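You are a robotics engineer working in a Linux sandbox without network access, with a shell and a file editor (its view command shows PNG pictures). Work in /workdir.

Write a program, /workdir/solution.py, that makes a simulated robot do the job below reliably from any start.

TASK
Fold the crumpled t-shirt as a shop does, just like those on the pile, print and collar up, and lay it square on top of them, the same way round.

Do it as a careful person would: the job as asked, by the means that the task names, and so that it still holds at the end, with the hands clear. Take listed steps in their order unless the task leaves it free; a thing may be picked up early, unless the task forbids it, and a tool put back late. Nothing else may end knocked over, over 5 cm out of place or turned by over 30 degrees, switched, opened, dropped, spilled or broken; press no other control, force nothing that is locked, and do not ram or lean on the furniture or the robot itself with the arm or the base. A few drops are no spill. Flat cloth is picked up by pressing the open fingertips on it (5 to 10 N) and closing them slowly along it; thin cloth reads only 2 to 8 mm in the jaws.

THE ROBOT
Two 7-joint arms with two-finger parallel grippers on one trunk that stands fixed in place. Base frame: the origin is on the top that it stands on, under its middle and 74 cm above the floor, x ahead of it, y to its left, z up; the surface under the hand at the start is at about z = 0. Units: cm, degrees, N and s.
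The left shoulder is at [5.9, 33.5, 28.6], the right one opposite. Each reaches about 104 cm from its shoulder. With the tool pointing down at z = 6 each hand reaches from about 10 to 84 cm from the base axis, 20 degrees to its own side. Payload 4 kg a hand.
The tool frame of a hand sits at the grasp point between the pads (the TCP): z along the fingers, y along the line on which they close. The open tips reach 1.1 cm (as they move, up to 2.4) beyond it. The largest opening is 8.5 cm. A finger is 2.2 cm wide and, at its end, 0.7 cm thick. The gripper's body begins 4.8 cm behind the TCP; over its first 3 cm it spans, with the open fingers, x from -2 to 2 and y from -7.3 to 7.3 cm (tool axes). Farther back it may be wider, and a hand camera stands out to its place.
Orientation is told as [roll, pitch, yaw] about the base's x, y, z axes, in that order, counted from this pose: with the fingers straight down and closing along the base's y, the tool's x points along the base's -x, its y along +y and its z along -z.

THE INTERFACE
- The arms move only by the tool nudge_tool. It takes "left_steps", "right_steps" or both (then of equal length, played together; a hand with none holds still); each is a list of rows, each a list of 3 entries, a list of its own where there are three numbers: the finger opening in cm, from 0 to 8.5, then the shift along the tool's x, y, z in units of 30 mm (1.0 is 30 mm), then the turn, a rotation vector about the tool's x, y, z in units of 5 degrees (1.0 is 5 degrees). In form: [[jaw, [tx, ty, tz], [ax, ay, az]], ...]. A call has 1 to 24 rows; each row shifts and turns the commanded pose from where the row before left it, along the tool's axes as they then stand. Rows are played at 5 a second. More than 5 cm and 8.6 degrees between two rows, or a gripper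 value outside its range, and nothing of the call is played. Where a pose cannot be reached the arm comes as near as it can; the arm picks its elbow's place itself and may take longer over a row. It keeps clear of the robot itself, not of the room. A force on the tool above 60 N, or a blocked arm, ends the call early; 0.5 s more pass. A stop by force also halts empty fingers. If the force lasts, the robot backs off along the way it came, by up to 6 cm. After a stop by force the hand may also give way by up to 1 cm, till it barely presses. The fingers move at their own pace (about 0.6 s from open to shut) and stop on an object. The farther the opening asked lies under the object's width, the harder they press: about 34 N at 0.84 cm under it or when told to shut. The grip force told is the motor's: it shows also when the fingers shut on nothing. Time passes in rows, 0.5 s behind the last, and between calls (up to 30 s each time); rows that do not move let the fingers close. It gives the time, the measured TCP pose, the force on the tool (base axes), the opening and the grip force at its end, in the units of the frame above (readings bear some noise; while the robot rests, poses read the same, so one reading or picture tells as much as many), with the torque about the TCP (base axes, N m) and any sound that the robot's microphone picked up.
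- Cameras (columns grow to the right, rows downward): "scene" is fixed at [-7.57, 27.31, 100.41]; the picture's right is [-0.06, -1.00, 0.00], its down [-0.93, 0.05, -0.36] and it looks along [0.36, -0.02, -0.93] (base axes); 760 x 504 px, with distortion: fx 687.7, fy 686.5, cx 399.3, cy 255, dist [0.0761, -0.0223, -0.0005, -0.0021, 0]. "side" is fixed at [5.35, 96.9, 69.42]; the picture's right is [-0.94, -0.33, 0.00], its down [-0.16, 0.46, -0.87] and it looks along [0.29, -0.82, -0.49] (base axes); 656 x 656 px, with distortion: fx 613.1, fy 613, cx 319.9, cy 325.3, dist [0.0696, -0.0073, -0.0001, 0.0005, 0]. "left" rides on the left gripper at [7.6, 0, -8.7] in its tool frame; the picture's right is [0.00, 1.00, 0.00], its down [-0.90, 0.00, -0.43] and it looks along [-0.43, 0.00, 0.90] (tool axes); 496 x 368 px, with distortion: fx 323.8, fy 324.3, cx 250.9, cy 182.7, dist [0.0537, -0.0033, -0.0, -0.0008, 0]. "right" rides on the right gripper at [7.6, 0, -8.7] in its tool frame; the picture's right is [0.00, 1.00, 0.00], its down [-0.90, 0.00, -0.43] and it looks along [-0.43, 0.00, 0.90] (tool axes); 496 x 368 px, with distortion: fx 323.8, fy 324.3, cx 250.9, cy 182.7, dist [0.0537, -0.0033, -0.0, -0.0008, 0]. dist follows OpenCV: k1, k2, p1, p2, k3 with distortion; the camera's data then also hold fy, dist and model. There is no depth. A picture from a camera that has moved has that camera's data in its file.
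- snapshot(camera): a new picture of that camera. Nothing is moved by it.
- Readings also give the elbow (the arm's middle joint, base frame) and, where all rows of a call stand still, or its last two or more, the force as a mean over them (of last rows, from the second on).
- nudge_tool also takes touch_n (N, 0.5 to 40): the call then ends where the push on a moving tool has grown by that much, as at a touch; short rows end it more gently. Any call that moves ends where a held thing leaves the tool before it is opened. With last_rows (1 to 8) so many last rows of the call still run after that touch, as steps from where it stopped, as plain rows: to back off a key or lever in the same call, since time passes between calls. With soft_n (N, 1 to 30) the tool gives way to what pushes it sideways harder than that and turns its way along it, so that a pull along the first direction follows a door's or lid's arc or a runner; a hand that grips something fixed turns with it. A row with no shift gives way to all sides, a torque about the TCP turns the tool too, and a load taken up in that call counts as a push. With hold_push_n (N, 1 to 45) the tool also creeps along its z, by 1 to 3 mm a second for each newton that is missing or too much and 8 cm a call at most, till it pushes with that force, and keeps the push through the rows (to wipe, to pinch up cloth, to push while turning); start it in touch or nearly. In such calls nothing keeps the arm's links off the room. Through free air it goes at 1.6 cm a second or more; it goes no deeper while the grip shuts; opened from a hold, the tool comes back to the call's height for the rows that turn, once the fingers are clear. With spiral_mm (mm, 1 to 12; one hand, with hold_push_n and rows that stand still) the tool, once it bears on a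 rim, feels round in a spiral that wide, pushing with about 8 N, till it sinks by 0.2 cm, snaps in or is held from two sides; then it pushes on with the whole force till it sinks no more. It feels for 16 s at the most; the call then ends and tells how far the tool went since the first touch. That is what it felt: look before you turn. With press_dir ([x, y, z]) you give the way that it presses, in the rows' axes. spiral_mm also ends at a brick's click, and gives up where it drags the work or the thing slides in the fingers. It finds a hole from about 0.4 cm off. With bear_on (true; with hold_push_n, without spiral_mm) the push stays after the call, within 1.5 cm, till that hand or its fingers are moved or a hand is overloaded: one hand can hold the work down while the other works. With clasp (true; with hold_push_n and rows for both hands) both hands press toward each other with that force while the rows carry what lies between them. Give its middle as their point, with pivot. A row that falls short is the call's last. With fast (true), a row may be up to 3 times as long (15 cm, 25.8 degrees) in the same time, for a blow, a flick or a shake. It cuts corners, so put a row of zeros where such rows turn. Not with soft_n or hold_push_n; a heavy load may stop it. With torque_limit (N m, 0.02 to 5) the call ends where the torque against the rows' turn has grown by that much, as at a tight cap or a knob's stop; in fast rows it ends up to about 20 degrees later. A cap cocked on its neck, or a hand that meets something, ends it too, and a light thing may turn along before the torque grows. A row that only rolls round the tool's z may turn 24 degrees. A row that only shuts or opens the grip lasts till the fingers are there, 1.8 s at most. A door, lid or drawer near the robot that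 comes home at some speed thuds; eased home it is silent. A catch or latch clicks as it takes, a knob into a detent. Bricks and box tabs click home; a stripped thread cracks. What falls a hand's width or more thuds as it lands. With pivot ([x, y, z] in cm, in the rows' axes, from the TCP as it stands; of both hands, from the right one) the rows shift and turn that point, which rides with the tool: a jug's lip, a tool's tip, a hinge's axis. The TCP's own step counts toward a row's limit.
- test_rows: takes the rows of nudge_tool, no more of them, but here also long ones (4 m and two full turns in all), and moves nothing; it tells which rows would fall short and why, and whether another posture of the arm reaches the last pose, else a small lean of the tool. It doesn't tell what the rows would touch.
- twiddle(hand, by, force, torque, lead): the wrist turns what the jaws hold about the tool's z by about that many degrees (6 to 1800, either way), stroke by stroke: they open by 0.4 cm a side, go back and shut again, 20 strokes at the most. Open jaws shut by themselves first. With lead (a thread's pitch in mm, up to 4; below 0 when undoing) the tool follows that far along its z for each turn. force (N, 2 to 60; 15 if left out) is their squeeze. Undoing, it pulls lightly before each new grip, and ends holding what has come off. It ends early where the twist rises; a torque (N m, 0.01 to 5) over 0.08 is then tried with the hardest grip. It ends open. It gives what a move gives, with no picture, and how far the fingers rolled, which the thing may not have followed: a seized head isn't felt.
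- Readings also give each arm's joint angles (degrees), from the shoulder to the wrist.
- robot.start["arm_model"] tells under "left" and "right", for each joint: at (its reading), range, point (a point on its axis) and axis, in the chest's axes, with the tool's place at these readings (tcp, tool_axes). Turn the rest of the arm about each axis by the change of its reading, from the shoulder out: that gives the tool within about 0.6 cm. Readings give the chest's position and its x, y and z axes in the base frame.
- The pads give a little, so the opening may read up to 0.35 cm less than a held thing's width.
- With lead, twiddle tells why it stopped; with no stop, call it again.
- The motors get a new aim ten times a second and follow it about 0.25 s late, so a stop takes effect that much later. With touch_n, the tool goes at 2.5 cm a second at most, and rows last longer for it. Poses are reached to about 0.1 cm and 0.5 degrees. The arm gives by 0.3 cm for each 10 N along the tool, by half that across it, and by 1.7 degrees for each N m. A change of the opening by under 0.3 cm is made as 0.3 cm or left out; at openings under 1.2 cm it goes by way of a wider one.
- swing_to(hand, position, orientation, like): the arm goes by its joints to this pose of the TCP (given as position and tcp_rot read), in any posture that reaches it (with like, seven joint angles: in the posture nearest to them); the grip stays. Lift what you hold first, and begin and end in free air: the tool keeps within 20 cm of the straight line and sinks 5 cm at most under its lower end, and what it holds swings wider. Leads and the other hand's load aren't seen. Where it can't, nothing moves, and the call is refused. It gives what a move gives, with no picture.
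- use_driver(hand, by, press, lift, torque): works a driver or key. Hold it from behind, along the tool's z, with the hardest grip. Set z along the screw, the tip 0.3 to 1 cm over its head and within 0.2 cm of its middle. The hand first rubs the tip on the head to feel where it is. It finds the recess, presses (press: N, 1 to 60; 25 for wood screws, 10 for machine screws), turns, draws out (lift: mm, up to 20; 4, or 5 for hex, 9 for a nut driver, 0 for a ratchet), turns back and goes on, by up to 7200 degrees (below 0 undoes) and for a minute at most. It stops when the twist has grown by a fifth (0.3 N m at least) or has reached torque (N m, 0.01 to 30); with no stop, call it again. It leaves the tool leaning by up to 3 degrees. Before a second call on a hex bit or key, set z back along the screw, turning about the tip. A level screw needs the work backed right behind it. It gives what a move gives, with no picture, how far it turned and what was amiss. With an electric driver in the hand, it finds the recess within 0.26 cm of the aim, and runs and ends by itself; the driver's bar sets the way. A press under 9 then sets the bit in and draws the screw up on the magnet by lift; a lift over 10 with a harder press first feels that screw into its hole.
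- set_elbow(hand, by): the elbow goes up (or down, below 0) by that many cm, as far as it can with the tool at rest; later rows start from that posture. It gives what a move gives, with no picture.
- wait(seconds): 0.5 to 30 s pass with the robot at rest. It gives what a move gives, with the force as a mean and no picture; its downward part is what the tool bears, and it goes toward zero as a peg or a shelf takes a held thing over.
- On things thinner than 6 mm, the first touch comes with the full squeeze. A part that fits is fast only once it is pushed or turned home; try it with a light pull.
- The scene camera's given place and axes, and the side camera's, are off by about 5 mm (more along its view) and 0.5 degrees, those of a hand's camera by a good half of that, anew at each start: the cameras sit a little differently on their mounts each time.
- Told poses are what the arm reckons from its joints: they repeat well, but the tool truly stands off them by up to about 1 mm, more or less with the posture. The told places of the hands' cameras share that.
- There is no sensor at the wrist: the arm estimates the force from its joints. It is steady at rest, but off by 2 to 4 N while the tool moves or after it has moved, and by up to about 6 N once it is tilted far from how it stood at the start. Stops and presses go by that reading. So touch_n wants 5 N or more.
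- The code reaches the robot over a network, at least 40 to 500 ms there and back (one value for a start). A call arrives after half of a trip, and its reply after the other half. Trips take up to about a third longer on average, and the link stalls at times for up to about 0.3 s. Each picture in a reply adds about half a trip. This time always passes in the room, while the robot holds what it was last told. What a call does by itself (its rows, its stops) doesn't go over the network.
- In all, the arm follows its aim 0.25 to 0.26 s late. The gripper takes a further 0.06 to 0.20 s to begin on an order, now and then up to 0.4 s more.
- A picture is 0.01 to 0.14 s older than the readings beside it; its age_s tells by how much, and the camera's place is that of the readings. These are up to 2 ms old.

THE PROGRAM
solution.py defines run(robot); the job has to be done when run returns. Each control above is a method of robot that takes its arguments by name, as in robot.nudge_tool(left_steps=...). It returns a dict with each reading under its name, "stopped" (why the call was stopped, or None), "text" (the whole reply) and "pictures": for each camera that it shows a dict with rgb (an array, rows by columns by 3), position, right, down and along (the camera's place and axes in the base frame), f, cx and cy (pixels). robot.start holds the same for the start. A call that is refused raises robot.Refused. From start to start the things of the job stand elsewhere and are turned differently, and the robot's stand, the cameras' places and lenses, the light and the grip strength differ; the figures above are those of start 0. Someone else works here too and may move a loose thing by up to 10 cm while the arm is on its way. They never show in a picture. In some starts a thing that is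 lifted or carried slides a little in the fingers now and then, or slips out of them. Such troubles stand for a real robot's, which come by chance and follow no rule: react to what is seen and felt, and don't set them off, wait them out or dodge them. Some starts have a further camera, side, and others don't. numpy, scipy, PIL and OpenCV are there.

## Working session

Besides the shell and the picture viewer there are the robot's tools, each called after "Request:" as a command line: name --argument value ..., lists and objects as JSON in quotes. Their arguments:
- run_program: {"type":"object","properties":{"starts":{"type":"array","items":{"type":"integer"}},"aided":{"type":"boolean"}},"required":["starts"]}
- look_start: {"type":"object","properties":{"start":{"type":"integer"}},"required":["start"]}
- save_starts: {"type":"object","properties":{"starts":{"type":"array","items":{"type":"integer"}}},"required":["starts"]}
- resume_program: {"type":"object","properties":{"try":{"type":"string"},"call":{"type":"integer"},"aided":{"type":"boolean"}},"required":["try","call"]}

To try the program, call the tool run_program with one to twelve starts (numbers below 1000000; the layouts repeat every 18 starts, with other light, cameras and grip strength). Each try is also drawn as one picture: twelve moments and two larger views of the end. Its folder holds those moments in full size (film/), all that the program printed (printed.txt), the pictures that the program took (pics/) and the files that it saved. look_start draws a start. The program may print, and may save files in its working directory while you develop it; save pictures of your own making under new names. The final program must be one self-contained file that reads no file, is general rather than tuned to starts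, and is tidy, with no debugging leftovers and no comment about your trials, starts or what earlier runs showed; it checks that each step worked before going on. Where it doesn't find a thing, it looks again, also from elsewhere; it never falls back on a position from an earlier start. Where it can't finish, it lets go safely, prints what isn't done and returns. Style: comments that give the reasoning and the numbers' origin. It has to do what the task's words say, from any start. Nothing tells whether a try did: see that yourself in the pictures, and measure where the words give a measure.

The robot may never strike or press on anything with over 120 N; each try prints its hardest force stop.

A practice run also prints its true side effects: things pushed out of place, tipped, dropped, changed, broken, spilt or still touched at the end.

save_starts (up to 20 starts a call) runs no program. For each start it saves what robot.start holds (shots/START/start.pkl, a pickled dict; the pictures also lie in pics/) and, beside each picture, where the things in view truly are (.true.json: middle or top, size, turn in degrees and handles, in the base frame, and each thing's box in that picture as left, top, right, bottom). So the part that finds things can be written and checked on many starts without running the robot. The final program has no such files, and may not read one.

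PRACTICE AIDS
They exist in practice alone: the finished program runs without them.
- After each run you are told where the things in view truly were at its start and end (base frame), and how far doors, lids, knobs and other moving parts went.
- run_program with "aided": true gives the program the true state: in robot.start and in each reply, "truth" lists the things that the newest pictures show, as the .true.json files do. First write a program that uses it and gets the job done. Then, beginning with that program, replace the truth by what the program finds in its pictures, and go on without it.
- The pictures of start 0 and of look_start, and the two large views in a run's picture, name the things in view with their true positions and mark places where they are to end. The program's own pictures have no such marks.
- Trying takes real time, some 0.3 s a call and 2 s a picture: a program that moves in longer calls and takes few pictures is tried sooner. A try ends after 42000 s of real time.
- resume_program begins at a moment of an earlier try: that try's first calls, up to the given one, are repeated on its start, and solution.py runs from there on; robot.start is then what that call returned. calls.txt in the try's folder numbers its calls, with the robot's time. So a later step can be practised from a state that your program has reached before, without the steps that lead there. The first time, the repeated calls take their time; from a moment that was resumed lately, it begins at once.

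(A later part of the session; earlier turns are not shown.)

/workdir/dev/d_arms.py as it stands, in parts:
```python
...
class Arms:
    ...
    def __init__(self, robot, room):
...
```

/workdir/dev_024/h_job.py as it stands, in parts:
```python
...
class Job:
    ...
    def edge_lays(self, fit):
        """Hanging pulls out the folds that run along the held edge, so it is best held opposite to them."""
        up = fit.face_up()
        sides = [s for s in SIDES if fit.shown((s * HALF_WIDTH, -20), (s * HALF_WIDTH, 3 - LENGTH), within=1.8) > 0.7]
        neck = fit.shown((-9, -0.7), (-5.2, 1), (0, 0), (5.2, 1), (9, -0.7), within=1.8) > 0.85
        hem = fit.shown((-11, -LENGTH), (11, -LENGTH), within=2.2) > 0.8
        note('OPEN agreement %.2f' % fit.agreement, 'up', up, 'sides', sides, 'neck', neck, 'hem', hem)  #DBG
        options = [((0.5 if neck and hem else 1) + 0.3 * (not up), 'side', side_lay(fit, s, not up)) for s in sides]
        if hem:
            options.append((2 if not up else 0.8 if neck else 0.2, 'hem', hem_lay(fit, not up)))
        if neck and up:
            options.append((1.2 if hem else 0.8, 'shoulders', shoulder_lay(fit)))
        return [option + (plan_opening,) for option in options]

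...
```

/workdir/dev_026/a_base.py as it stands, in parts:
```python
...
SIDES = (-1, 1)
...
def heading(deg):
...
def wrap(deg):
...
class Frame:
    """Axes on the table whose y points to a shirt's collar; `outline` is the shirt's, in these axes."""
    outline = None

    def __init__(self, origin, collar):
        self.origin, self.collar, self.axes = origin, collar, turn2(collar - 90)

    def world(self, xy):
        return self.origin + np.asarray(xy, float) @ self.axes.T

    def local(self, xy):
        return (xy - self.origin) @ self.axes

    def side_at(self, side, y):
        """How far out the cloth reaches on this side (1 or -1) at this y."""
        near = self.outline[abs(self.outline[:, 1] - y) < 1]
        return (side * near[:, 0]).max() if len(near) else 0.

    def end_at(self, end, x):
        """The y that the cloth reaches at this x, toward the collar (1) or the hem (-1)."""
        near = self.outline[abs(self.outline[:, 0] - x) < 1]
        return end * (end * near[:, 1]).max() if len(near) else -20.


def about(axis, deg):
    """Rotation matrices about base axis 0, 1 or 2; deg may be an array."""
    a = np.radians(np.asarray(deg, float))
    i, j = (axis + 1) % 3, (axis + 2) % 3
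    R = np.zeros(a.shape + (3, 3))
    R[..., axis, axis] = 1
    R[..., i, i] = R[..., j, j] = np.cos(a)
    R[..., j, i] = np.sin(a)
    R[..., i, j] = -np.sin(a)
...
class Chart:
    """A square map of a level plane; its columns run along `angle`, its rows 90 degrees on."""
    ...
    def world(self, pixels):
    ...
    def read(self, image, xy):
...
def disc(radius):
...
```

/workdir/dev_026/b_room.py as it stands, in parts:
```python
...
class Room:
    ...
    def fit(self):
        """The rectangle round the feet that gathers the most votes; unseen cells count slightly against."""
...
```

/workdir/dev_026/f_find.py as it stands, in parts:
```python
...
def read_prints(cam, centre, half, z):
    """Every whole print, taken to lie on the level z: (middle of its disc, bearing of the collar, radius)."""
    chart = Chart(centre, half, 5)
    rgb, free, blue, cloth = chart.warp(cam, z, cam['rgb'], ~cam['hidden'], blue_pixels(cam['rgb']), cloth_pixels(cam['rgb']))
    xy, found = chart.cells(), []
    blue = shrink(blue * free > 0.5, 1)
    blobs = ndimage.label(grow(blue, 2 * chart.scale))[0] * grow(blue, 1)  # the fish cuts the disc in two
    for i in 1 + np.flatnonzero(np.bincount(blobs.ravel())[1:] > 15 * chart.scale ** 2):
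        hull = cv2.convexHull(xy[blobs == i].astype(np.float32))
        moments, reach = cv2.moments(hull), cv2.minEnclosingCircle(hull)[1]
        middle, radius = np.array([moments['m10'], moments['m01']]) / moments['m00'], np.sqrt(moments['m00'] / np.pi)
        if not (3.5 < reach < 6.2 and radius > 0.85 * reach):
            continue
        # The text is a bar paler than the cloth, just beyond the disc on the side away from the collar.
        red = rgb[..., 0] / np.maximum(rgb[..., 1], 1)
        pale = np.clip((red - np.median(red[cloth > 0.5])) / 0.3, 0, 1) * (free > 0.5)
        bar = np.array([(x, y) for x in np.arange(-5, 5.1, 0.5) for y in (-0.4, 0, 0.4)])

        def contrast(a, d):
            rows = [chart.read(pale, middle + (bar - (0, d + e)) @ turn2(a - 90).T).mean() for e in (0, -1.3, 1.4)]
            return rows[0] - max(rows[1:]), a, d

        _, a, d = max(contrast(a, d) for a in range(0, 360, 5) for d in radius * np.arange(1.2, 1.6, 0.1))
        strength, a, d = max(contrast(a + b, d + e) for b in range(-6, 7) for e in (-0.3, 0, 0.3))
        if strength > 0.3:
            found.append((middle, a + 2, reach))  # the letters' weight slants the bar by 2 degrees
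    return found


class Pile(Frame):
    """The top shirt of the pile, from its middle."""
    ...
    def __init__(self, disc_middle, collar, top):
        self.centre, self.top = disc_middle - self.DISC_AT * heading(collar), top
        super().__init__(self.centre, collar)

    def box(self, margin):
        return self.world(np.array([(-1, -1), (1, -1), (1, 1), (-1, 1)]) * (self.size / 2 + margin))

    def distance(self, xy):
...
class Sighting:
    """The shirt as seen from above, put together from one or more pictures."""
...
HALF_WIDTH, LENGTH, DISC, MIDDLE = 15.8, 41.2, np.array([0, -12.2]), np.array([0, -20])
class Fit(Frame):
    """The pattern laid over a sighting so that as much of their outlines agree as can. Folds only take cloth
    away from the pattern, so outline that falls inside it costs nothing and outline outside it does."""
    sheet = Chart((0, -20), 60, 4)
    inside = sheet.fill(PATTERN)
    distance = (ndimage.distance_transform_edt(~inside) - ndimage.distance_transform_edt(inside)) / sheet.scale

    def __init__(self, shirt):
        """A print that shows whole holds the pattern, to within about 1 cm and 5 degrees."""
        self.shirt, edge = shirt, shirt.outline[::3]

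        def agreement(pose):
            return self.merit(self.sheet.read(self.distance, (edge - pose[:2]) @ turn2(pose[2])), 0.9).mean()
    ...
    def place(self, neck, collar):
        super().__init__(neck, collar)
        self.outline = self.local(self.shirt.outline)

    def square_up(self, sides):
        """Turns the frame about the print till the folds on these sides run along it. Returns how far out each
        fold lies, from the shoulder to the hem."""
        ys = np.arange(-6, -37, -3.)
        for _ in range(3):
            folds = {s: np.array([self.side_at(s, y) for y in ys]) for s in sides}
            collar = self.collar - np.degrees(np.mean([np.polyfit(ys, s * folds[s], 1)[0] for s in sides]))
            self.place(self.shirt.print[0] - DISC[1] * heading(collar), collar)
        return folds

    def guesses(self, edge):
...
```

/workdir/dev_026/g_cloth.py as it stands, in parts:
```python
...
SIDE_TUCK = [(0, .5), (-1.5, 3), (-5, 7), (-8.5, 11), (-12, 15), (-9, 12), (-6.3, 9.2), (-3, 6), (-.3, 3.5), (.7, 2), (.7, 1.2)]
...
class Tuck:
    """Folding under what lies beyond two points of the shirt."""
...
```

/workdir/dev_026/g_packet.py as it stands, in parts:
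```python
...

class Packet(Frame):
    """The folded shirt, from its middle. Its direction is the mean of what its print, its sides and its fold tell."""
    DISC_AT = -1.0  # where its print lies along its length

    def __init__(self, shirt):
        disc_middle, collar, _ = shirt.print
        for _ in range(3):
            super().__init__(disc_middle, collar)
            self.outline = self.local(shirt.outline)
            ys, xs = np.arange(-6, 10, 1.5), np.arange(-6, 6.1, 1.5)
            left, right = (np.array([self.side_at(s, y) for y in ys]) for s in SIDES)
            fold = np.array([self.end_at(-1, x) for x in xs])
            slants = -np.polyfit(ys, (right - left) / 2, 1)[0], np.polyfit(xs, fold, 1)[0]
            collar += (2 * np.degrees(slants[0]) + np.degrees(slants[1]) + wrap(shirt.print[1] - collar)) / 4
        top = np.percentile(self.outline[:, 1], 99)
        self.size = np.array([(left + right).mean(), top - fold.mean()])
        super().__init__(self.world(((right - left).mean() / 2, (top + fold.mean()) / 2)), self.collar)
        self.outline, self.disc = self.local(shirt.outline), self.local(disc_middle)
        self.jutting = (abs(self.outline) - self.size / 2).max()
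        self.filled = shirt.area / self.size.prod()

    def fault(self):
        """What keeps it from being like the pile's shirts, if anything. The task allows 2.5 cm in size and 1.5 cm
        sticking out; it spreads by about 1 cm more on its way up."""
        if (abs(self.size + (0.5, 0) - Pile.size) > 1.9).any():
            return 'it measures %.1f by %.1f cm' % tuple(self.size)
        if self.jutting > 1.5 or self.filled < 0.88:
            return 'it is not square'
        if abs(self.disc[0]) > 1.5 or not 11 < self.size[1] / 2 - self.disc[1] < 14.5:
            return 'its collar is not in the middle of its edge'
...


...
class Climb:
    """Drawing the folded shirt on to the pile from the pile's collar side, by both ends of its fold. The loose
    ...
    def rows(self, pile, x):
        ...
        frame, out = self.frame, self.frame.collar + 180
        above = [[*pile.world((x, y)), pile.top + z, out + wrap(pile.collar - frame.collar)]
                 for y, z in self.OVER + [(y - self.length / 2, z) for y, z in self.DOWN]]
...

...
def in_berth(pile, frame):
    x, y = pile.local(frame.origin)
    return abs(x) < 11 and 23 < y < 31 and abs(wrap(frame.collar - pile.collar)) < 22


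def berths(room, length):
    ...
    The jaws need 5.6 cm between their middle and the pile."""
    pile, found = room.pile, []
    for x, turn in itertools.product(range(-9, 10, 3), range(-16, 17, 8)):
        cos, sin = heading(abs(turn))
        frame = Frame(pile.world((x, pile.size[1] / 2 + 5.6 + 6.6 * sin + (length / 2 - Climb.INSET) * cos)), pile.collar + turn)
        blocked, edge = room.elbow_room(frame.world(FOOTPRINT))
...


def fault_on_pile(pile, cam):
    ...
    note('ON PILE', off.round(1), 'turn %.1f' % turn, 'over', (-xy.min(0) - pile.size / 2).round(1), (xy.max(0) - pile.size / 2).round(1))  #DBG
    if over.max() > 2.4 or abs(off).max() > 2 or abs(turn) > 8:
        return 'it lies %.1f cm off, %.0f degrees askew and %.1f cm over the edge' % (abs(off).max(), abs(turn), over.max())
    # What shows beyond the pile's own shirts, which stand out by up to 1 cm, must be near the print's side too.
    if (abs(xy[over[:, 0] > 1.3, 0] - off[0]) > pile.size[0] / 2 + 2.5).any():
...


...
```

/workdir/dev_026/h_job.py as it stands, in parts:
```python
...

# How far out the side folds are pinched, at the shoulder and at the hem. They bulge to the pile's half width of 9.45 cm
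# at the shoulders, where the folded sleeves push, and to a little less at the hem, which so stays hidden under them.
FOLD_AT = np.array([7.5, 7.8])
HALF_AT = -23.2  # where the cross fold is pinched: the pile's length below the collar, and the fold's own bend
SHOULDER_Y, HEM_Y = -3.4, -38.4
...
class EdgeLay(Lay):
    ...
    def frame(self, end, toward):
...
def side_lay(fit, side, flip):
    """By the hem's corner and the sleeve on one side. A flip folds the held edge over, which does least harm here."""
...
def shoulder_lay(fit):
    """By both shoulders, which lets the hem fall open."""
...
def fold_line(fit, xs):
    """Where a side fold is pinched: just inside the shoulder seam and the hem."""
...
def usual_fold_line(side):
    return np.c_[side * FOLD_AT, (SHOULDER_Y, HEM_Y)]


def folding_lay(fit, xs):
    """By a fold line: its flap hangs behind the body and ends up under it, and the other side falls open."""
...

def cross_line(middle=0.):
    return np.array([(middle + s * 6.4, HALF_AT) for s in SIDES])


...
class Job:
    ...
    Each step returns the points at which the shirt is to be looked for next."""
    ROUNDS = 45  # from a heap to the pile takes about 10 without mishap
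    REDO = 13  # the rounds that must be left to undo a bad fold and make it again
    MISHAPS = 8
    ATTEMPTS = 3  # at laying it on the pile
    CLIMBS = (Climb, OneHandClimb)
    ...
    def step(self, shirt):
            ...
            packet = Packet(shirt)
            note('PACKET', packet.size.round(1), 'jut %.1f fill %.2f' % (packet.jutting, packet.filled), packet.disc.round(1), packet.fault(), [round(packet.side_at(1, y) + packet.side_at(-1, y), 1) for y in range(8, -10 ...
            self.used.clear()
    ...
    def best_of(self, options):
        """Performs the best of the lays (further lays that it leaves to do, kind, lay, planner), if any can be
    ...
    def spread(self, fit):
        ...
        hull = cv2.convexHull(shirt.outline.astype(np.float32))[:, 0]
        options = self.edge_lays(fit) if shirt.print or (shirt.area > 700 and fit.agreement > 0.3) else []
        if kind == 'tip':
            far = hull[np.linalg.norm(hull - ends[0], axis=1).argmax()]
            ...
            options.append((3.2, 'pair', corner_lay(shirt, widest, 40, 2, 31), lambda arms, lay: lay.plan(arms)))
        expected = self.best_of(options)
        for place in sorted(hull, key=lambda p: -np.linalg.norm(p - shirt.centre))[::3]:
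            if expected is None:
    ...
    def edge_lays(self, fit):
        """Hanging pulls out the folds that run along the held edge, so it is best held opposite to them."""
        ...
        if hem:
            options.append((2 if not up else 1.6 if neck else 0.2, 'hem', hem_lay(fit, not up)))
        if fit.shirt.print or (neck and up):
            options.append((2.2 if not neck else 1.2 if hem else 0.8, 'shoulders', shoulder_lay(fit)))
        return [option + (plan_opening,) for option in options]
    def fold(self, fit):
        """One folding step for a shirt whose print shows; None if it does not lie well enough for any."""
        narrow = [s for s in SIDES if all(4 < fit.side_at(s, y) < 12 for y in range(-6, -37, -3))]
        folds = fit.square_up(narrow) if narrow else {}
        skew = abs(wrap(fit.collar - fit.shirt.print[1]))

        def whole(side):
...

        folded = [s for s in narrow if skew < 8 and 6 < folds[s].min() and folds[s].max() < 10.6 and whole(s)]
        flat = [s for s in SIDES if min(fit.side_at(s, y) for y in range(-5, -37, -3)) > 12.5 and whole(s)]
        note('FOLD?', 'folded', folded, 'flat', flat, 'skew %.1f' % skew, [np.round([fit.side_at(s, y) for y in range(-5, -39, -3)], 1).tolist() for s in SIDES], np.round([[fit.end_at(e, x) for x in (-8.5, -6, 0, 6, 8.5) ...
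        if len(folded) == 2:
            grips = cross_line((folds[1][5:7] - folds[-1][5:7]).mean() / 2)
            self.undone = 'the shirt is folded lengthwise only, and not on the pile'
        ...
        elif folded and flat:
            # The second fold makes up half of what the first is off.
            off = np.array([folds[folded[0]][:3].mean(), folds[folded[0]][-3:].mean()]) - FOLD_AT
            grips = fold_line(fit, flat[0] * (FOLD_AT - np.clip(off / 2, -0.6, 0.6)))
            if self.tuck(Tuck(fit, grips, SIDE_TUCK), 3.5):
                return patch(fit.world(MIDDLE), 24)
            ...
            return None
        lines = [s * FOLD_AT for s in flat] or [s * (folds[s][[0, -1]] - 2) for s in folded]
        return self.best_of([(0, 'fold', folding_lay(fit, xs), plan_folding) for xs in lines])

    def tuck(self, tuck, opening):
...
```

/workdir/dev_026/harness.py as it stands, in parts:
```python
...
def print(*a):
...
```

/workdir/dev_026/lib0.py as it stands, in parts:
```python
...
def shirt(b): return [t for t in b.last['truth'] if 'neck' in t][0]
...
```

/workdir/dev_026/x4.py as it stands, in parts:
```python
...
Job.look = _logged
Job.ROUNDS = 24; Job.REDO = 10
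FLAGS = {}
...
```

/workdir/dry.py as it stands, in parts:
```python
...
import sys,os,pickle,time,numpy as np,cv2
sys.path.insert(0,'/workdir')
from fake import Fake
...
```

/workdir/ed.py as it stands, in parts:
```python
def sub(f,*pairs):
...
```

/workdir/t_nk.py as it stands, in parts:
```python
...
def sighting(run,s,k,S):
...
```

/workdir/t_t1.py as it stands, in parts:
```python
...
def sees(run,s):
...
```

```bash
cd /workdir && cat ed.py && cat > /tmp/e27.py <<'EOF'
import sys; sys.path.insert(0,'/workdir')
from ed import sub
sub('a_base','''        return end * (end * near[:, 1]).max() if len(near) else -20.
''','''        return end * (end * near[:, 1]).max() if len(near) else -20.

    def neck_at(self, otherwise):
        """The x of the neck's middle, to about 0.4 cm, if the collar's two peaks show in the outline."""
        xs, across = np.arange(-10, 10.1, 0.25), np.arange(-6.5, 6.6, 0.25)
        top = [self.outline[abs(self.outline[:, 0] - x) < 0.2, 1].max(initial=-20) for x in xs]
        form = np.interp(abs(across), *self.COLLAR.T)
        misfit, x = min((np.polyfit(across, np.interp(x + across, xs, top) - form, 1, full=True)[1][0], x)
                        for x in np.arange(-3, 3.1, 0.1))
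        return x if misfit / len(across) < 0.38 ** 2 else otherwise
''','''    outline = None
''','''    COLLAR = np.array([(0, 0), (2.5, 0), (4, .45), (5.2, 1.4), (7, .1)])  # half of its outline, seen from above
    outline = None
''')
sub('f_find',"(middle, a + 2, reach))  # the letters' weight slants the bar by 2 degrees","(middle, a + 1, reach))  # the letters' weight slants the bar by a degree",
'''        super().__init__(self.centre, collar)

    def box''','''        super().__init__(self.centre, collar)
        # A shirt drawn on to the pile ends about 3 degrees anticlockwise of its way, so the way is turned against that.
        self.aim = Frame(self.world((0.4, 0)), collar - 2.5)

    def box''',
'''        """Turns the frame about the print till the folds on these sides run along it. Returns how far out each
        fold lies, from the shoulder to the hem."""
        ys = np.arange(-6, -37, -3.)
        for _ in range(3):
            folds = {s: np.array([self.side_at(s, y) for y in ys]) for s in sides}
            collar = self.collar - np.degrees(np.mean([np.polyfit(ys, s * folds[s], 1)[0] for s in sides]))
            self.place(self.shirt.print[0] - DISC[1] * heading(collar), collar)
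        return folds
''','''        """Turns the frame till the folds on these sides run along it, midway between the print and the neck."""
        for _ in range(3):
            collar = self.collar - np.degrees(np.mean([np.polyfit(self.STATIONS, s * self.edge(s), 1)[0] for s in sides]))
            self.place(self.shirt.print[0] - DISC[1] * heading(collar), collar)
        self.place(self.world((self.neck_at(0) / 2, 0)), self.collar)
''','''        self.outline = self.local(self.shirt.outline)

''','''        self.outline = self.local(self.shirt.outline)

    def edge(self, side):
        """How far out the cloth reaches on this side, from the shoulder to the hem."""
        return np.array([self.side_at(side, y) for y in self.STATIONS])

''','''    sheet = Chart((0, -20), 60, 4)
''','''    STATIONS = np.arange(-6, -37, -3.)
    sheet = Chart((0, -20), 60, 4)
''')
sub('g_packet','''        self.jutting = (abs''','''        self.skew = wrap(shirt.print[1] - self.collar)
        self.neck = self.neck_at(neck_by_print(self.disc, self.skew))
        self.jutting = (abs''',
'''sticking out; it spreads by about 1 cm more on its way up."""
        if (abs(self.size + (0.5, 0) - Pile.size) > 1.9).any():''','''sticking out; on its way up it gains about 0.6 cm in width, and may lose a centimetre of squareness."""
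        if (abs(self.size + (0.6, 0) - Pile.size) > (1.5, 1.8)).any():''',
'''        if self.jutting > 1.5 or self.filled < 0.88:''','''        if self.jutting > 1.5 or self.filled < 0.88 or abs(self.skew) > 7:''',
'''        if abs(self.disc[0]) > 1.5 or not 11''','''        if max(abs(self.neck), abs(self.disc[0])) > 1.7 or not 11''',
'''class Packet(Frame):''','''def neck_by_print(disc_middle, skew):
    """The x of the neck in a frame in which the print lies so; good to about 0.6 cm."""
    return disc_middle[0] + DISC[1] * heading(skew)[1]


class Packet(Frame):''',
'''[*pile.world((x, y)), pile.top + z, out + wrap(pile.collar - frame.collar)]''','''[*pile.aim.world((x, y)), pile.top + z, out + wrap(pile.aim.collar - frame.collar)]''',
'''    x, y = pile.local(frame.origin)
    return abs(x) < 11 and 23 < y < 31 and abs(wrap(frame.collar - pile.collar)) < 22''','''    x, y = pile.aim.local(frame.origin)
    return abs(x) < 11 and 23 < y < 31 and abs(wrap(frame.collar - pile.aim.collar)) < 22''',
'''    pile, found = room.pile, []
    for x, turn in''','''    aim, found = room.pile.aim, []
    for x, turn in''',
'''Frame(pile.world((x, pile.size[1] / 2 + 5.6 + 6.6 * sin + (length / 2 - Climb.INSET) * cos)), pile.collar + turn)''',
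'''Frame(aim.world((x, Pile.size[1] / 2 + 5.7 + 6.6 * sin + (length / 2 - Climb.INSET) * cos)), aim.collar + turn)''',
'''    if over.max() > 2.4 or abs(off).max() > 2 or abs(turn) > 8:
        return 'it lies %.1f cm off, %.0f degrees askew and %.1f cm over the edge' % (abs(off).max(), abs(turn), over.max())
''','''    if over.max() > 2.1 or abs(off).max() > 1.7 or abs(turn) > 6.5:
        return 'it lies %.1f cm off, %.0f degrees askew and %.1f cm over the edge' % (abs(off).max(), abs(turn), over.max())
    if abs(neck_by_print(off, turn)) > 2.2:
        return 'its collar is not in the middle'
''')
sub('h_job','''# How far out the side folds are pinched, at the shoulder and at the hem. They bulge to the pile's half width of 9.45 cm
# at the shoulders, where the folded sleeves push, and to a little less at the hem, which so stays hidden under them.
FOLD_AT = np.array([7.5, 7.8])
''','''# How far out the side folds are pinched, at the shoulder and at the hem. The first rolls 0.9 cm farther out while the
# second is made, and the second 0.5 cm; the cross fold and the way on to the pile spread both to its half width.
FIRST_AT, SECOND_AT, STRIP_AT = np.array([7.7, 7.9]), np.array([8.1, 8.4]), 8.7
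''','''side * FOLD_AT, (SHOULDER_Y''','''side * SECOND_AT, (SHOULDER_Y''',
'''def cross_line(''','''def first_fold(fit, side):
    """(how far that side's edge is from its place, the lay). The cloth lies in waves and sheared by up to 3 cm,
    so the pinches are measured from what is next to them: the neck, and the side's edge at the hem."""
    short = np.clip(HALF_WIDTH - np.median(fit.edge(side)[-3:]), -1, 3)
    return abs(short), folding_lay(fit, side * (FIRST_AT - (0, 0.8 * short)) + (fit.neck_at(0), 0))


def cross_line(''',
'''        options = self.edge_lays(fit) if shirt.print or (shirt.area > 700 and fit.agreement > 0.3) else []
''','''        options = self.edge_lays(fit) if shirt.print or (shirt.area > 700 and fit.agreement > 0.3) else []
''',
'''        expected = self.best_of(options)
        for place''','''        expected = self.best_of(options) if {None, 'tip', 'tuck'} & set(self.steps[-self.PATIENCE:]) else None
        for place''',
'''    MISHAPS = 8
''','''    PATIENCE = 8  # so many lays that lead to no fold tell of a tangle; it is then begun anew from one tip
    MISHAPS = 8
''','''    ROUNDS = 45''','''    ROUNDS = 60''',
'''        if hem:
            options.append((2 if''','''        if up and len(sides) == 1:  # a sleeve that is caught in the other side comes out only by being pulled
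            options.append((1.8, 'sleeve', side_lay(fit, -sides[0], False)))
        if hem:
            options.append((2 if''',
'''        if fit.shirt.print or (neck and up):
            options.append((2.2 if not neck else 1.2 if hem else 0.8, 'shoulders', shoulder_lay(fit)))''',
'''        if neck and up:
            options.append((1.2 if hem else 0.8, 'shoulders', shoulder_lay(fit)))''',
'''        narrow = [s for s in SIDES if all(4 < fit.side_at(s, y) < 12 for y in range(-6, -37, -3))]
        folds = fit.square_up(narrow) if narrow else {}
        skew = abs(wrap(fit.collar - fit.shirt.print[1]))
''','''        narrow = [s for s in SIDES if 4 < fit.edge(s).min() and fit.edge(s)[:-2].max() < 12.3]
        if narrow:
            fit.square_up(narrow)
        edges, skew = {s: fit.edge(s) for s in SIDES}, abs(wrap(fit.collar - fit.shirt.print[1]))
''',
'''        folded = [s for s in narrow if skew < 8 and 6 < folds[s].min() and folds[s].max() < 10.6 and whole(s)]
        flat = [s for s in SIDES if min(fit.side_at(s, y) for y in range(-5, -37, -3)) > 12.5 and whole(s)]
''','''        due = STRIP_AT if len(narrow) == 2 else FIRST_AT.mean()
        folded = [s for s in narrow if skew < 6.5 and abs(edges[s].mean() - due) < 1.4 and np.ptp(edges[s]) < 2.2 and whole(s)]
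        flat = [s for s in SIDES if edges[s].min() > 12.5 and whole(s)]
''',"'skew %.1f' % skew, [np","'skew %.1f neck %.1f' % (skew, fit.neck_at(9)), [np",
"(folds[1][5:7] - folds[-1][5:7])","(edges[1][5:7] - edges[-1][5:7])",
'''            # The second fold makes up half of what the first is off.
            off = np.array([folds[folded[0]][:3].mean(), folds[folded[0]][-3:].mean()]) - FOLD_AT
            grips = fold_line(fit, flat[0] * (FOLD_AT - np.clip(off / 2, -0.6, 0.6)))
            if self.tuck(Tuck(fit, grips, SIDE_TUCK), 3.5):''','''            if self.tuck(Tuck(fit, fold_line(fit, flat[0] * SECOND_AT), SIDE_TUCK), 3.5):''',
'''        lines = [s * FOLD_AT for s in flat] or [s * (folds[s][[0, -1]] - 2) for s in folded]
        return self.best_of([(0, 'fold', folding_lay(fit, xs), plan_folding) for xs in lines])''',
'''        lays = [first_fold(fit, s) for s in flat] or [(0, folding_lay(fit, s * (edges[s][[0, -1]] - 2))) for s in folded]
        return self.best_of([(off / 4, 'fold', lay, plan_folding) for off, lay in lays])''',
"packet.disc.round(1), packet.fault(), [round(packet.side_at(1, y) + packet.side_at(-1, y), 1) for","packet.disc.round(1), 'neck %.1f skew %.1f' % (packet.neck, packet.skew), packet.fault(), [round(float(packet.side_at(1, y) + packet.side_at(-1, y)), 1) for")
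EOF
python3 /tmp/e27.py && grep -n "FOLD_AT" dev/[a-h]_*.py dry.py; cat dry.py | head -120
```

```text
def sub(f,*pairs):
    f='/workdir/dev/'+f+'.py'; s=open(f).read()
    for a,b in zip(pairs[::2],pairs[1::2]):
        assert s.count(a)==1,(f,a,s.count(a))
        s=s.replace(a,b)
    open(f,'w').write(s)
"""dry run of solution.py on a kinematic stand-in with an ideal shirt: dry.py starts..."""
import sys,os,pickle,time,numpy as np,cv2
sys.path.insert(0,'/workdir')
from fake import Fake
import dv
def dry(i,face_up=True,mirror=1):
    G={}; exec(open('/workdir/solution.py').read(),G)
    src,t=dv.room_of(i); P=G['PATTERN']; T2=G['turn2']; H=G['heading']; Fr=G['Frame']
    S=dict(poly=np.array(t['centre'][:2])+np.array([H(a)*(11+2*np.cos(np.radians(4*a))) for a in range(0,360,10)]),up=False,frame=None,whole=False,draw=[])
    def survey(arms,*a):
        arms.room.__dict__.update({k:v for k,v in src.__dict__.items() if k not in('chart','pile','waiting','ease')})
        r.room=arms.room; arms.room.pile=G['Pile'](src.pile.centre-2.25*H(src.pile.collar),src.pile.collar,6.2); return np.array(t['centre'][:2])
    G['survey']=survey; G['Room'].add=lambda s,c:None; G['Room'].fit=lambda s:None; G['note_pile']=lambda r,c:True
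    def init(s,room,cams,near,z):
        s.chart=ch=G['Chart'](near,62,4); s.mask=ch.fill(S['poly']); s.known=s.mask|True; s.rgb=np.zeros((ch.n,ch.n,3),np.float32)
        s.blue=G['shrink'](s.mask,30)&S['up']; s.area=s.mask.sum()/16; s.points=ch.cells()[s.mask]; s.cut_off=[]; s.centre=s.points.mean(0)
        s.outline=ch.world(max(cv2.findContours(s.mask.astype(np.uint8),cv2.RETR_EXTERNAL,cv2.CHAIN_APPROX_NONE)[0],key=len)[:,0])
        s.print=(S['frame'].world(G['DISC']),S['frame'].collar,4.7) if S['up'] and S['whole'] else None
    G['Sighting'].__init__=init
    def show(title,carry):
        d=dv.Draw(src,title); d.poly(S['poly'],(0,160,0)); d.carry(carry); S['draw'].append(d); return d
    perform=G['Lay'].perform
    def lay(s,arms,*a,**k):
        d=show(f'{i} {type(s).__name__} {s.cost:.1f}',s.carry)
        r=perform(s,arms,*a,**k); A=T2(s.toward-90)
        if not s.two: S['poly']=s.end+np.array([(0,2),(8,-10),(9,-25),(0,-43),(-8,-25),(-6,-10)])@A.T
        elif s.splay:
            a,b=np.array([24.2,-10]),np.array([-15.8,-41.2]); part=np.array([a,(13.5,-2.8),(5.2,1),(0,0),(-5.2,1),(-13.5,-2.8),(-24.2,-10),(-19,-18),(-15.8,-16.6),b])
            ends=[t.tips[-1,:2] for t in s.carry.tracks]; u=G['unit'](ends[0]-ends[1]); e=G['unit'](a-b); n=np.array([-e[1],e[0]])
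            S['poly']=s.end+((part-(a+b)/2)@e)[:,None]*u-((part-(a+b)/2)@n)[:,None]*H(s.toward); S['up']=face_up
        else:
            S['frame']=s.frame(s.end,s.toward); S['local']=L=P.copy(); S['up']^=bool(s.flip); S['whole']=True
            sd=np.sign(s.middle[0])
            if not s.reserve and abs(s.middle[0])>5: L[:,0]=sd*np.minimum(sd*L[:,0],8.2)
            S['poly']=S['frame'].world(L)
        d.poly(S['poly'],(0,0,0)); return r
    G['Lay'].perform=lay
    co=G['carry_out']
    def carry_out(arms,carry,*a,**k):
        show(f'{i} carry {carry.strain:.1f}',carry)
        r=co(arms,carry,*a,**k); L=S['local']; L[:,0]=np.clip(L[:,0],-9,9)
        if a[1]==4: L[:,1]=np.maximum(L[:,1],-22); S['frame']=Fr(S['frame'].world((0,-4)),S['frame'].collar)
        S['poly']=S['frame'].world(L); return r
    G['carry_out']=carry_out
    sl=G['slide']
    def slide(arms,poses):
        d=dv.Draw(src,f'{i} slide'); d.poly(S['poly'],(0,160,0)); d.line(poses[:,:2],(255,0,0)); S['draw'].append(d)
        p=sl(arms,poses); k=poses[np.linalg.norm(poses[:,:2]-p,axis=1).argmin()]; S['frame']=Fr(k[:2]+10.5*H(k[2]),k[2]); S['poly']=S['frame'].world(S['local']); d.poly(S['poly'],(0,0,0)); return p
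    G['slide']=slide; G['fault_on_pile']=lambda *a:None
    st=G['Job'].stack
    def stack(s,c,p): show(f'{i} climb {c.carry.strain:.1f}',c.carry); return st(s,c,p)
    G['Job'].stack=stack; G['Fit'].face_up=lambda s:S['up']
    r=Fake(i,G); r.st['stopped']=None; t0=time.time(); G['run'](r)
    print('==',i,'%.0f s'%(time.time()-t0)); os.system("grep -v '^   [ #]\\|^SEE\\|^FOLD\\|^held\\|^OPEN\\|^PACK\\|^FAULT\\|^  opt\\|^VARI\\|^  File\\|^Traceb' log.txt | cut -c1-170")
    ims=[cv2.resize(d.im,(300,300),interpolation=cv2.INTER_AREA) for d in S['draw']]; pickle.dump(ims,open('draw.pkl','wb'))
    return G,S
if __name__=='__main__':
    os.chdir('/workdir')
    if sys.argv[1]=='view':
        rows=[pickle.load(open(f'/tmp/fk{i}/draw.pkl','rb'))[:9] for i in sys.argv[2:]]; n=max(map(len,rows))
        dv.tile([im for r in rows for im in r+[r[0]*0]*(n-len(r))],n,'view/a.png'); sys.exit()
    for i in map(int,sys.argv[1:]):
        os.chdir('/workdir'); os.makedirs(f'/tmp/fk{i}',exist_ok=True); dv.room_of(i); os.chdir(f'/tmp/fk{i}'); dry(i,face_up=not os.environ.get('DOWN')); sys.stdout.flush()
```

```bash
cd /workdir && sed -i 's/^Job.ROUNDS = 24; Job.REDO = 10/Job.ROUNDS = 27; Job.REDO = 11/' dev/x4.py && ./build.sh dev/x4.py && export OMP_NUM_THREADS=1 && (python3 dry.py 0 2 14 8 15 > /tmp/a.txt 2>&1 & python3 dry.py 4 5 11 16 7 > /tmp/b.txt 2>&1; wait); cat /tmp/a.txt /tmp/b.txt | grep -E "^==|TIGHT|TROUBLE|Error|CLIMB|SLIDE|Not done" | cut -c1-150
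cat > t_pk2.py <<'EOF'
from t_nk import *
for d in sorted(sum((glob.glob(f'runs/{r}_start*') for r in sys.argv[1:]),[])):
    run,s=re.findall(r'\d+',d); L=open(d+'/log.txt').read(); S=sees(run,s); B=re.split(r'^SEE',L,flags=re.M)[1:]
    for k,b in enumerate(B):
        if 'PACKET' not in b: continue
        room,cams,t=sighting(run,s,k,S); sh=Sighting(room,cams[:1] if k and 'ON PILE' in b else cams[-1:],np.array(t['centre'][:2]),2)
        if not sh.area or not sh.print: continue
        p=Packet(sh); print(d[5:],k,p.size.round(1),'neck %.1f true %.1f disc %.1f skew %.1f'%(p.neck,p.local(np.array(t['neck'][:2]))[0],p.disc[0],p.skew),p.fault())
EOF
python3 t_pk2.py 026
```

```text
TIGHT 2 3 [20.1  5.2  0.1] [array([42., 54., 13.]), array([51., 19., 13.])] 2.4
SLIDE left 20 [ 0. 10. 74.] 29 [[36.0, 40.0, 104.0], [36.0, 27.0, 100.0], [43.0, 12.0, 100.0], [48.0, -3.0, 88.0], [48.0, -15.0, 88.0], [44.0, -27.0, 
CLIMB ['right', 'left'] strain 4.2 slack 0.4 [[[5.0, 7.0], [9.0, 9.0]], [[-5.0, -7.0], [-9.0, 18.0]]]
== 0 24 s
TIGHT 2 3 [19.5  0.3  0.3] [array([52., 18., 13.]), array([ 52., -18.,  13.])] 2.4
TIGHT 0 1 [ 8.9 17.4  0.3] [array([24.,  0., 49.])] 8.5
SLIDE right 15 [   0.  -10. -165.] 15 [[26.0, -14.0, 165.0], [36.0, -29.0, 114.0], [46.0, -42.0, 66.0], [46.0, -53.0, 18.0]]
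CLIMB ['left', 'right'] strain 15.7 slack 0.4 [[[17.0, 45.0], [36.0, 27.0]], [[1.0, -8.0], [-9.0, 0.0]]]
== 2 23 s
SLIDE right 12 [   0.    0. -151.] 33 [[17.0, 0.0, 269.0], [19.0, 12.0, 258.0], [14.0, 16.0, 210.0], [5.0, 16.0, 170.0], [-7.0, 20.0, 162.0], [-18.0, 
SLIDE right 5 [  0.  10. -48.] 22 [[8.0, 16.0, 177.0], [-4.0, 19.0, 162.0], [-15.0, 23.0, 174.0], [-25.0, 33.0, 198.0], [-28.0, 46.0, 186.0], [-26.0, 
SLIDE left 9 [ -0. -20.  42.] 18 [[-4.0, 19.0, 162.0], [-15.0, 23.0, 174.0], [-25.0, 33.0, 198.0], [-27.0, 46.0, 186.0], [-26.0, 58.0, 170.0]]
SLIDE left 10 [ 0. 20. 77.] 10 [[-24.0, 32.0, 197.0], [-28.0, 46.0, 186.0], [-26.0, 58.0, 170.0]]
CLIMB ['left'] strain 3.2 slack 0.6 [[[-8.0, 3.0], [-36.0, 9.0]]]
== 14 72 s
SLIDE left 8 [ 0.  0. 91.] 8 [[25.0, 1.0, 61.0], [38.0, 2.0, 72.0]]
CLIMB ['left', 'right'] strain 2.7 slack 0.9 [[[0.0, -0.0], [-9.0, 9.0]], [[8.0, -0.0], [0.0, -9.0]]]
== 8 41 s
SLIDE right 16 [   0.  -10. -164.] 16 [[26.0, -17.0, 151.0], [34.0, -28.0, 104.0], [42.0, -41.0, 64.0], [46.0, -55.0, 16.0]]
CLIMB ['left', 'right'] strain 13.4 slack 0.9 [[[5.0, 48.0], [27.0, 36.0]], [[0.0, 0.0], [-9.0, 0.0]]]
== 15 18 s
SLIDE right 21 [  0.  10. -16.] 21 [[33.0, 7.0, 104.0], [38.0, -9.0, 66.0], [37.0, -21.0, 54.0], [43.0, -36.0, 26.0], [46.0, -49.0, -2.0], [43.0, -61.
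CLIMB ['left', 'right'] strain 19.6 slack 0.5 [[[14.0, 46.0], [54.0, 27.0]], [[0.0, 0.0], [-27.0, 0.0]]]
== 4 31 s
SLIDE right 28 [   0.   20. -106.] 35 [[36.0, 40.0, 104.0], [33.0, 27.0, 106.0], [42.0, 13.0, 98.0], [50.0, -0.0, 98.0], [54.0, -13.0, 90.0], [53.0, -
SLIDE right 8 [  0.   0. 106.] 8 [[49.0, -43.0, 61.0], [51.0, -45.0, 14.0]]
CLIMB ['left', 'right'] strain 5.8 slack 1.1 [[[7.0, 14.0], [-18.0, 9.0]], [[-1.0, -8.0], [27.0, 0.0]]]
== 5 22 s
SLIDE right 13 [ 0.  0. 60.] 13 [[41.0, -12.0, -60.0], [47.0, -11.0, -6.0], [54.0, -11.0, 42.0], [64.0, -19.0, 66.0]]
CLIMB ['left', 'right'] strain 6.7 slack 0.8 [[[-12.0, 10.0], [-27.0, 27.0]], [[8.0, -1.0], [-9.0, -9.0]]]
== 11 23 s
TIGHT 3 4 [4.4 6.1 0. ] [array([ 28., -34.,  36.]), array([49., -1., 36.])] 0.0
SLIDE left 6 [ 0.  0. 75.] 6 [[31.0, -5.0, 45.0], [42.0, -9.0, 76.0]]
CLIMB ['left', 'right'] strain 4.1 slack 0.9 [[[0.0, 0.0], [0.0, 18.0]], [[8.0, 0.0], [0.0, -9.0]]]
== 16 48 s
SLIDE right 20 [   0.   20. -106.] 30 [[36.0, 40.0, 104.0], [43.0, 32.0, 108.0], [46.0, 16.0, 108.0], [52.0, 4.0, 108.0], [54.0, -12.0, 88.0], [53.0, 
SLIDE right 11 [  0.   0. -71.] 11 [[53.0, -23.0, 79.0], [50.0, -33.0, 36.0], [50.0, -35.0, -12.0]]
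CLIMB ['left', 'right'] strain 2.6 slack 0.7 [[[6.0, 5.0], [0.0, 18.0]], [[0.0, 0.0], [0.0, 9.0]]]
== 7 19 s
026_start36 6 [18.2 24.1] neck 0.9 true 1.0 disc 1.5 skew 0.6 None
026_start37 7 [18.  22.9] neck -0.2 true 0.4 disc 1.5 skew -3.1 None
026_start37 8 [17.7 23.3] neck -0.1 true -0.0 disc 1.2 skew -2.4 None
026_start40 9 [16.7 23.4] neck 0.1 true -0.3 disc 0.6 skew 2.2 it measures 16.7 by 23.4 cm
026_start40 10 [16.4 24. ] neck -0.1 true -0.3 disc 0.5 skew 0.7 it measures 16.4 by 24.0 cm
026_start40 15 [17.  23.4] neck -1.2 true -1.4 disc -0.4 skew 1.7 None
026_start40 16 [16.8 23.7] neck -1.6 true -1.6 disc -0.3 skew 0.3 it measures 16.8 by 23.7 cm
026_start41 7 [18.  22.3] neck -0.4 true -0.2 disc 0.6 skew -1.3 None
026_start41 8 [17.6 22.6] neck -0.1 true 0.0 disc 0.0 skew -3.4 None
026_start43 11 [17.6 23.1] neck -0.7 true -1.0 disc 0.6 skew 3.7 None
026_start43 12 [17.5 23.1] neck -0.7 true -0.9 disc 1.0 skew 7.2 it is not square
026_start44 10 [17.2 23.3] neck -0.9 true -1.0 disc -0.5 skew 1.5 None
026_start44 11 [16.8 23.1] neck -0.9 true -1.2 disc -0.5 skew 1.3 None
026_start46 8 [17.6 22.5] neck -0.6 true -0.6 disc -0.9 skew 2.3 None
026_start46 9 [17.2 23.4] neck -1.4 true -0.6 disc -0.8 skew -1.9 None
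026_start49 9 [17.2 21.9] neck -0.1 true 0.8 disc 0.7 skew -5.0 its collar is not in the middle of its edge
026_start49 10 [17.4 22.3] neck 0.4 true 0.8 disc 0.4 skew -2.5 None
026_start50 6 [17.6 22.9] neck 0.1 true 0.4 disc 0.1 skew 0.4 None
026_start50 7 [17.6 23.2] neck 0.4 true 0.8 disc -0.1 skew 1.1 None
026_start50 8 [17.6 23.6] neck -0.1 true 0.2 disc 0.2 skew -1.4 None
026_start50 9 [17.7 23.6] neck -0.1 true 0.0 disc 0.3 skew -1.4 None
026_start50 10 [17.8 23.4] neck 0.1 true 0.8 disc 0.2 skew -1.8 None
026_start52 9 [16.6 23. ] neck -1.4 true -1.8 disc -0.4 skew -1.9 it measures 16.6 by 23.0 cm
026_start52 10 [16.5 23.3] neck -0.8 true -1.0 disc -0.5 skew 1.9 it measures 16.5 by 23.3 cm
026_start53 7 [17.3 23.4] neck -1.3 true -1.4 disc -0.2 skew -0.1 None
026_start53 8 [17.  23.3] neck -0.9 true -1.2 disc -0.3 skew 0.0 None
```

```bash
cd /workdir && python3 - <<'EOF'
from ed import sub
sub('g_packet','not 11 < self.size[1] / 2','not 10.5 < self.size[1] / 2')
EOF
ls runs/026_start50 runs/026_start50/film runs/026_start50/pics | head -60 | tr '\n' ' '; grep -A60 "^CLIMB" runs/026_start50/log.txt | cut -c1-220 | head -60; cat endview.py
```

```text
runs/026_start50: calls.txt cam002.pkl cam021.pkl cam040.pkl cam045.pkl cam048.pkl cam051.pkl cam067.pkl cam069.pkl cam073.pkl cam076.pkl cam090.pkl cam092.pkl cam094.pkl cam097.pkl cam108.pkl cam111.pkl cam122.pkl cam134.pkl cam145.pkl cam152.pkl cam162.pkl cam164.pkl cam173.pkl film film.png log.txt pics printed.txt solution.py  runs/026_start50/film: 00_0s.png 01_35s.png 02_67s.png 03_92s.png 04_118s.png 05_152s.png 06_200s.png 07_252s.png 08_319s.png 09_373s.png 10_469s.png 11_554s.png  runs/026_start50/pics: 000_left.json 000_left.png 000_right.json 000_right.png 000_scene.json 000_scene.png 000_side.json 000_side.png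 003_right.json 003_right.png 030_right.json 030_right.png 057_right.json CLIMB ['left'] strain 4.1 slack 1.0 [[[-8.0, 2.0], [-45.0, 9.0]]]
   #165 swing_to {'hand': 'left', 'like': [-139.0, 20.0, 0.0, 119.0, -5.0, 49.0, -26.0]} t=524.6 real=4349 
        left [-16.08, 55.39, 14.04] [-0.3, -8.1, -11.7] F [0.5, -1.6, -0.3] gap 8.51 0.0 q [-135, 20, 4, 119, -7, 49, -24]
   #166 nudge_tool {'left_steps': 3} t=526.2 real=4360 
        left [-16.08, 55.4, 3.12] [0.2, -8.1, -11.9] F [0.4, -1.1, 0.1] gap 8.03 0.2 q [-138, 35, 2, 125, -10, 28, -20]
        truth [[-21.5, 49.1, 0.2], [-22.0, 60.4, 0.1], [-26.8, 55.5, 0.1], [-27.3, 58.3, 0.7]] [-35.9, 60.4, 0.3] 0.29 3.9
   #167 nudge_tool {'left_steps': 7, 'hold_push_n': 7} t=530.8 real=4466 
        left [-16.18, 55.49, 3.38] [0.3, -7.7, -12.1] F [-0.4, -1.1, 6.4] gap 1.09 33.9 q [-138, 34, 2, 125, -11, 28, -19]
        truth [[-20.2, 50.6, 0.2], [-21.7, 59.7, 0.1], [-26.5, 55.5, 0.1], [-27.0, 58.3, 0.9]] [-35.1, 60.4, 0.2] 0.25 4.8
   #168 nudge_tool {'left_steps': 22} t=536.1 real=4623 
        left [9.23, 48.59, 9.37] [4.3, -47.7, -17.4] F [10.1, -1.3, 26.7] gap 1.02 32.5 q [-150, 41, -22, 138, -21, 44, -16]
        truth [[-4.9, 45.7, 6.7], [-2.9, 53.8, 6.7], [-0.3, 47.4, 6.8], [0.1, 51.4, 8.5]] [-7.3, 53.9, 6.4] 0.22 10.9
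   #169 nudge_tool {'left_steps': 9, 'hold_push_n': 5} t=545.7 real=4902 
        left [8.55, 49.0, 8.49] [4.1, -46.0, -16.7] F [1.6, -1.7, 3.8] gap 8.61 0.2 q [-150, 42, -22, 138, -21, 42, -16]
        truth [[-5.4, 46.0, 6.8], [-2.9, 53.8, 6.7], [-0.5, 47.4, 6.9], [0.0, 52.0, 8.4]] [-7.5, 53.8, 6.4] 0.25 11.1
   #170 nudge_tool {'left_steps': 1} t=546.8 real=4923 
        left [8.55, 49.0, 8.49] [4.1, -46.0, -16.7] F [1.7, -1.7, 3.7] gap 8.61 0.2 q [-150, 42, -22, 138, -21, 42, -16]
        truth [[-5.4, 46.0, 6.8], [-2.9, 53.8, 6.7], [-0.5, 47.4, 6.9], [0.0, 52.0, 8.4]] [-7.5, 53.8, 6.4] 0.25 11.1
   #171 nudge_tool {'left_steps': 2} t=548.2 real=4944 
        left [7.14, 49.31, 13.78] [4.2, -45.6, -16.7] F [-0.1, -1.0, 0.1] gap 8.51 0.1 q [-152, 31, -21, 134, -20, 56, -18]
        truth [[-5.4, 46.0, 6.8], [-2.9, 53.8, 6.7], [-0.5, 47.4, 6.8], [-0.1, 52.0, 8.4]] [-7.6, 53.8, 6.4] 0.26 11.1
   #172 swing_to {'hand': 'left', 'like': [-139.0, -35.0, 0.0, 111.0, -13.0, 92.0, 47.0]} t=552.7 real=4951 
        left [1.11, 46.55, 41.03] [0.0, 17.7, -90.1] F [0.3, -0.5, -0.8] gap 8.51 0.1 q [-132, -35, 2, 111, -11, 91, 43]
   #173 snapshot {'camera': 'left'} t=None real=4952 
ON PILE [ 0.8 -0.1] turn 3.0 over [-1.1  0.4] [ 0.4 -0.1]
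FAULT None
SEE end [{'name': 'teal t-shirt', 'centre': [3.4, 50.9, 7.9], 'corners': [[11.2, 41.6, 8.7], [13.6, 58.2, 8.3], [-6.6, 61.1, 6.9], [-9.5, 45.8, 7.1]], 'top_z': 11.1, 'own_corners': [[-5.4, 46.0, 6.8], [-2.9, 53.8, 6.7], 
# endview.py RUN START...: last picture from above with the pile's shirts' true boxes
from dv import *
import sys
ims=[]
for s in sys.argv[2:]:
    c=loadcam(sorted(glob.glob(f'runs/{sys.argv[1]}_start{s}/cam*.pkl'))[-1]); P=sorted([t for t in c['truth'] if 'folded' in t['name']],key=lambda t:-t['centre'][2]); t=[t for t in c['truth'] if 'neck' in t][0]
    ch=Chart(P[0]['centre'][:2],18,20,P[0]['yaw']); im=ch.warp(c,7.5,c['rgb'])[0]; im=(255*(im.clip(0,255)/255)**.75).astype(np.uint8).copy()
    for p,col in zip(P,((255,0,0),(255,160,0),(255,255,0))):
        cv2.polylines(im,[ch.pixel(p['centre'][:2]+np.array([(-1,-1),(1,-1),(1,1),(-1,1)])*(9.45,11.45)@turn2(p['yaw']).T).astype(np.int32)],True,col,1)
    print(s,'corners',((np.array(t['corners'])[:,:2]-P[0]['centre'][:2])@turn2(P[0]['yaw'])).round(1).tolist(),'top',t['top_z'])
    ims.append(im[::-1])
tile(ims,min(4,len(ims)),'view/a.png')
```

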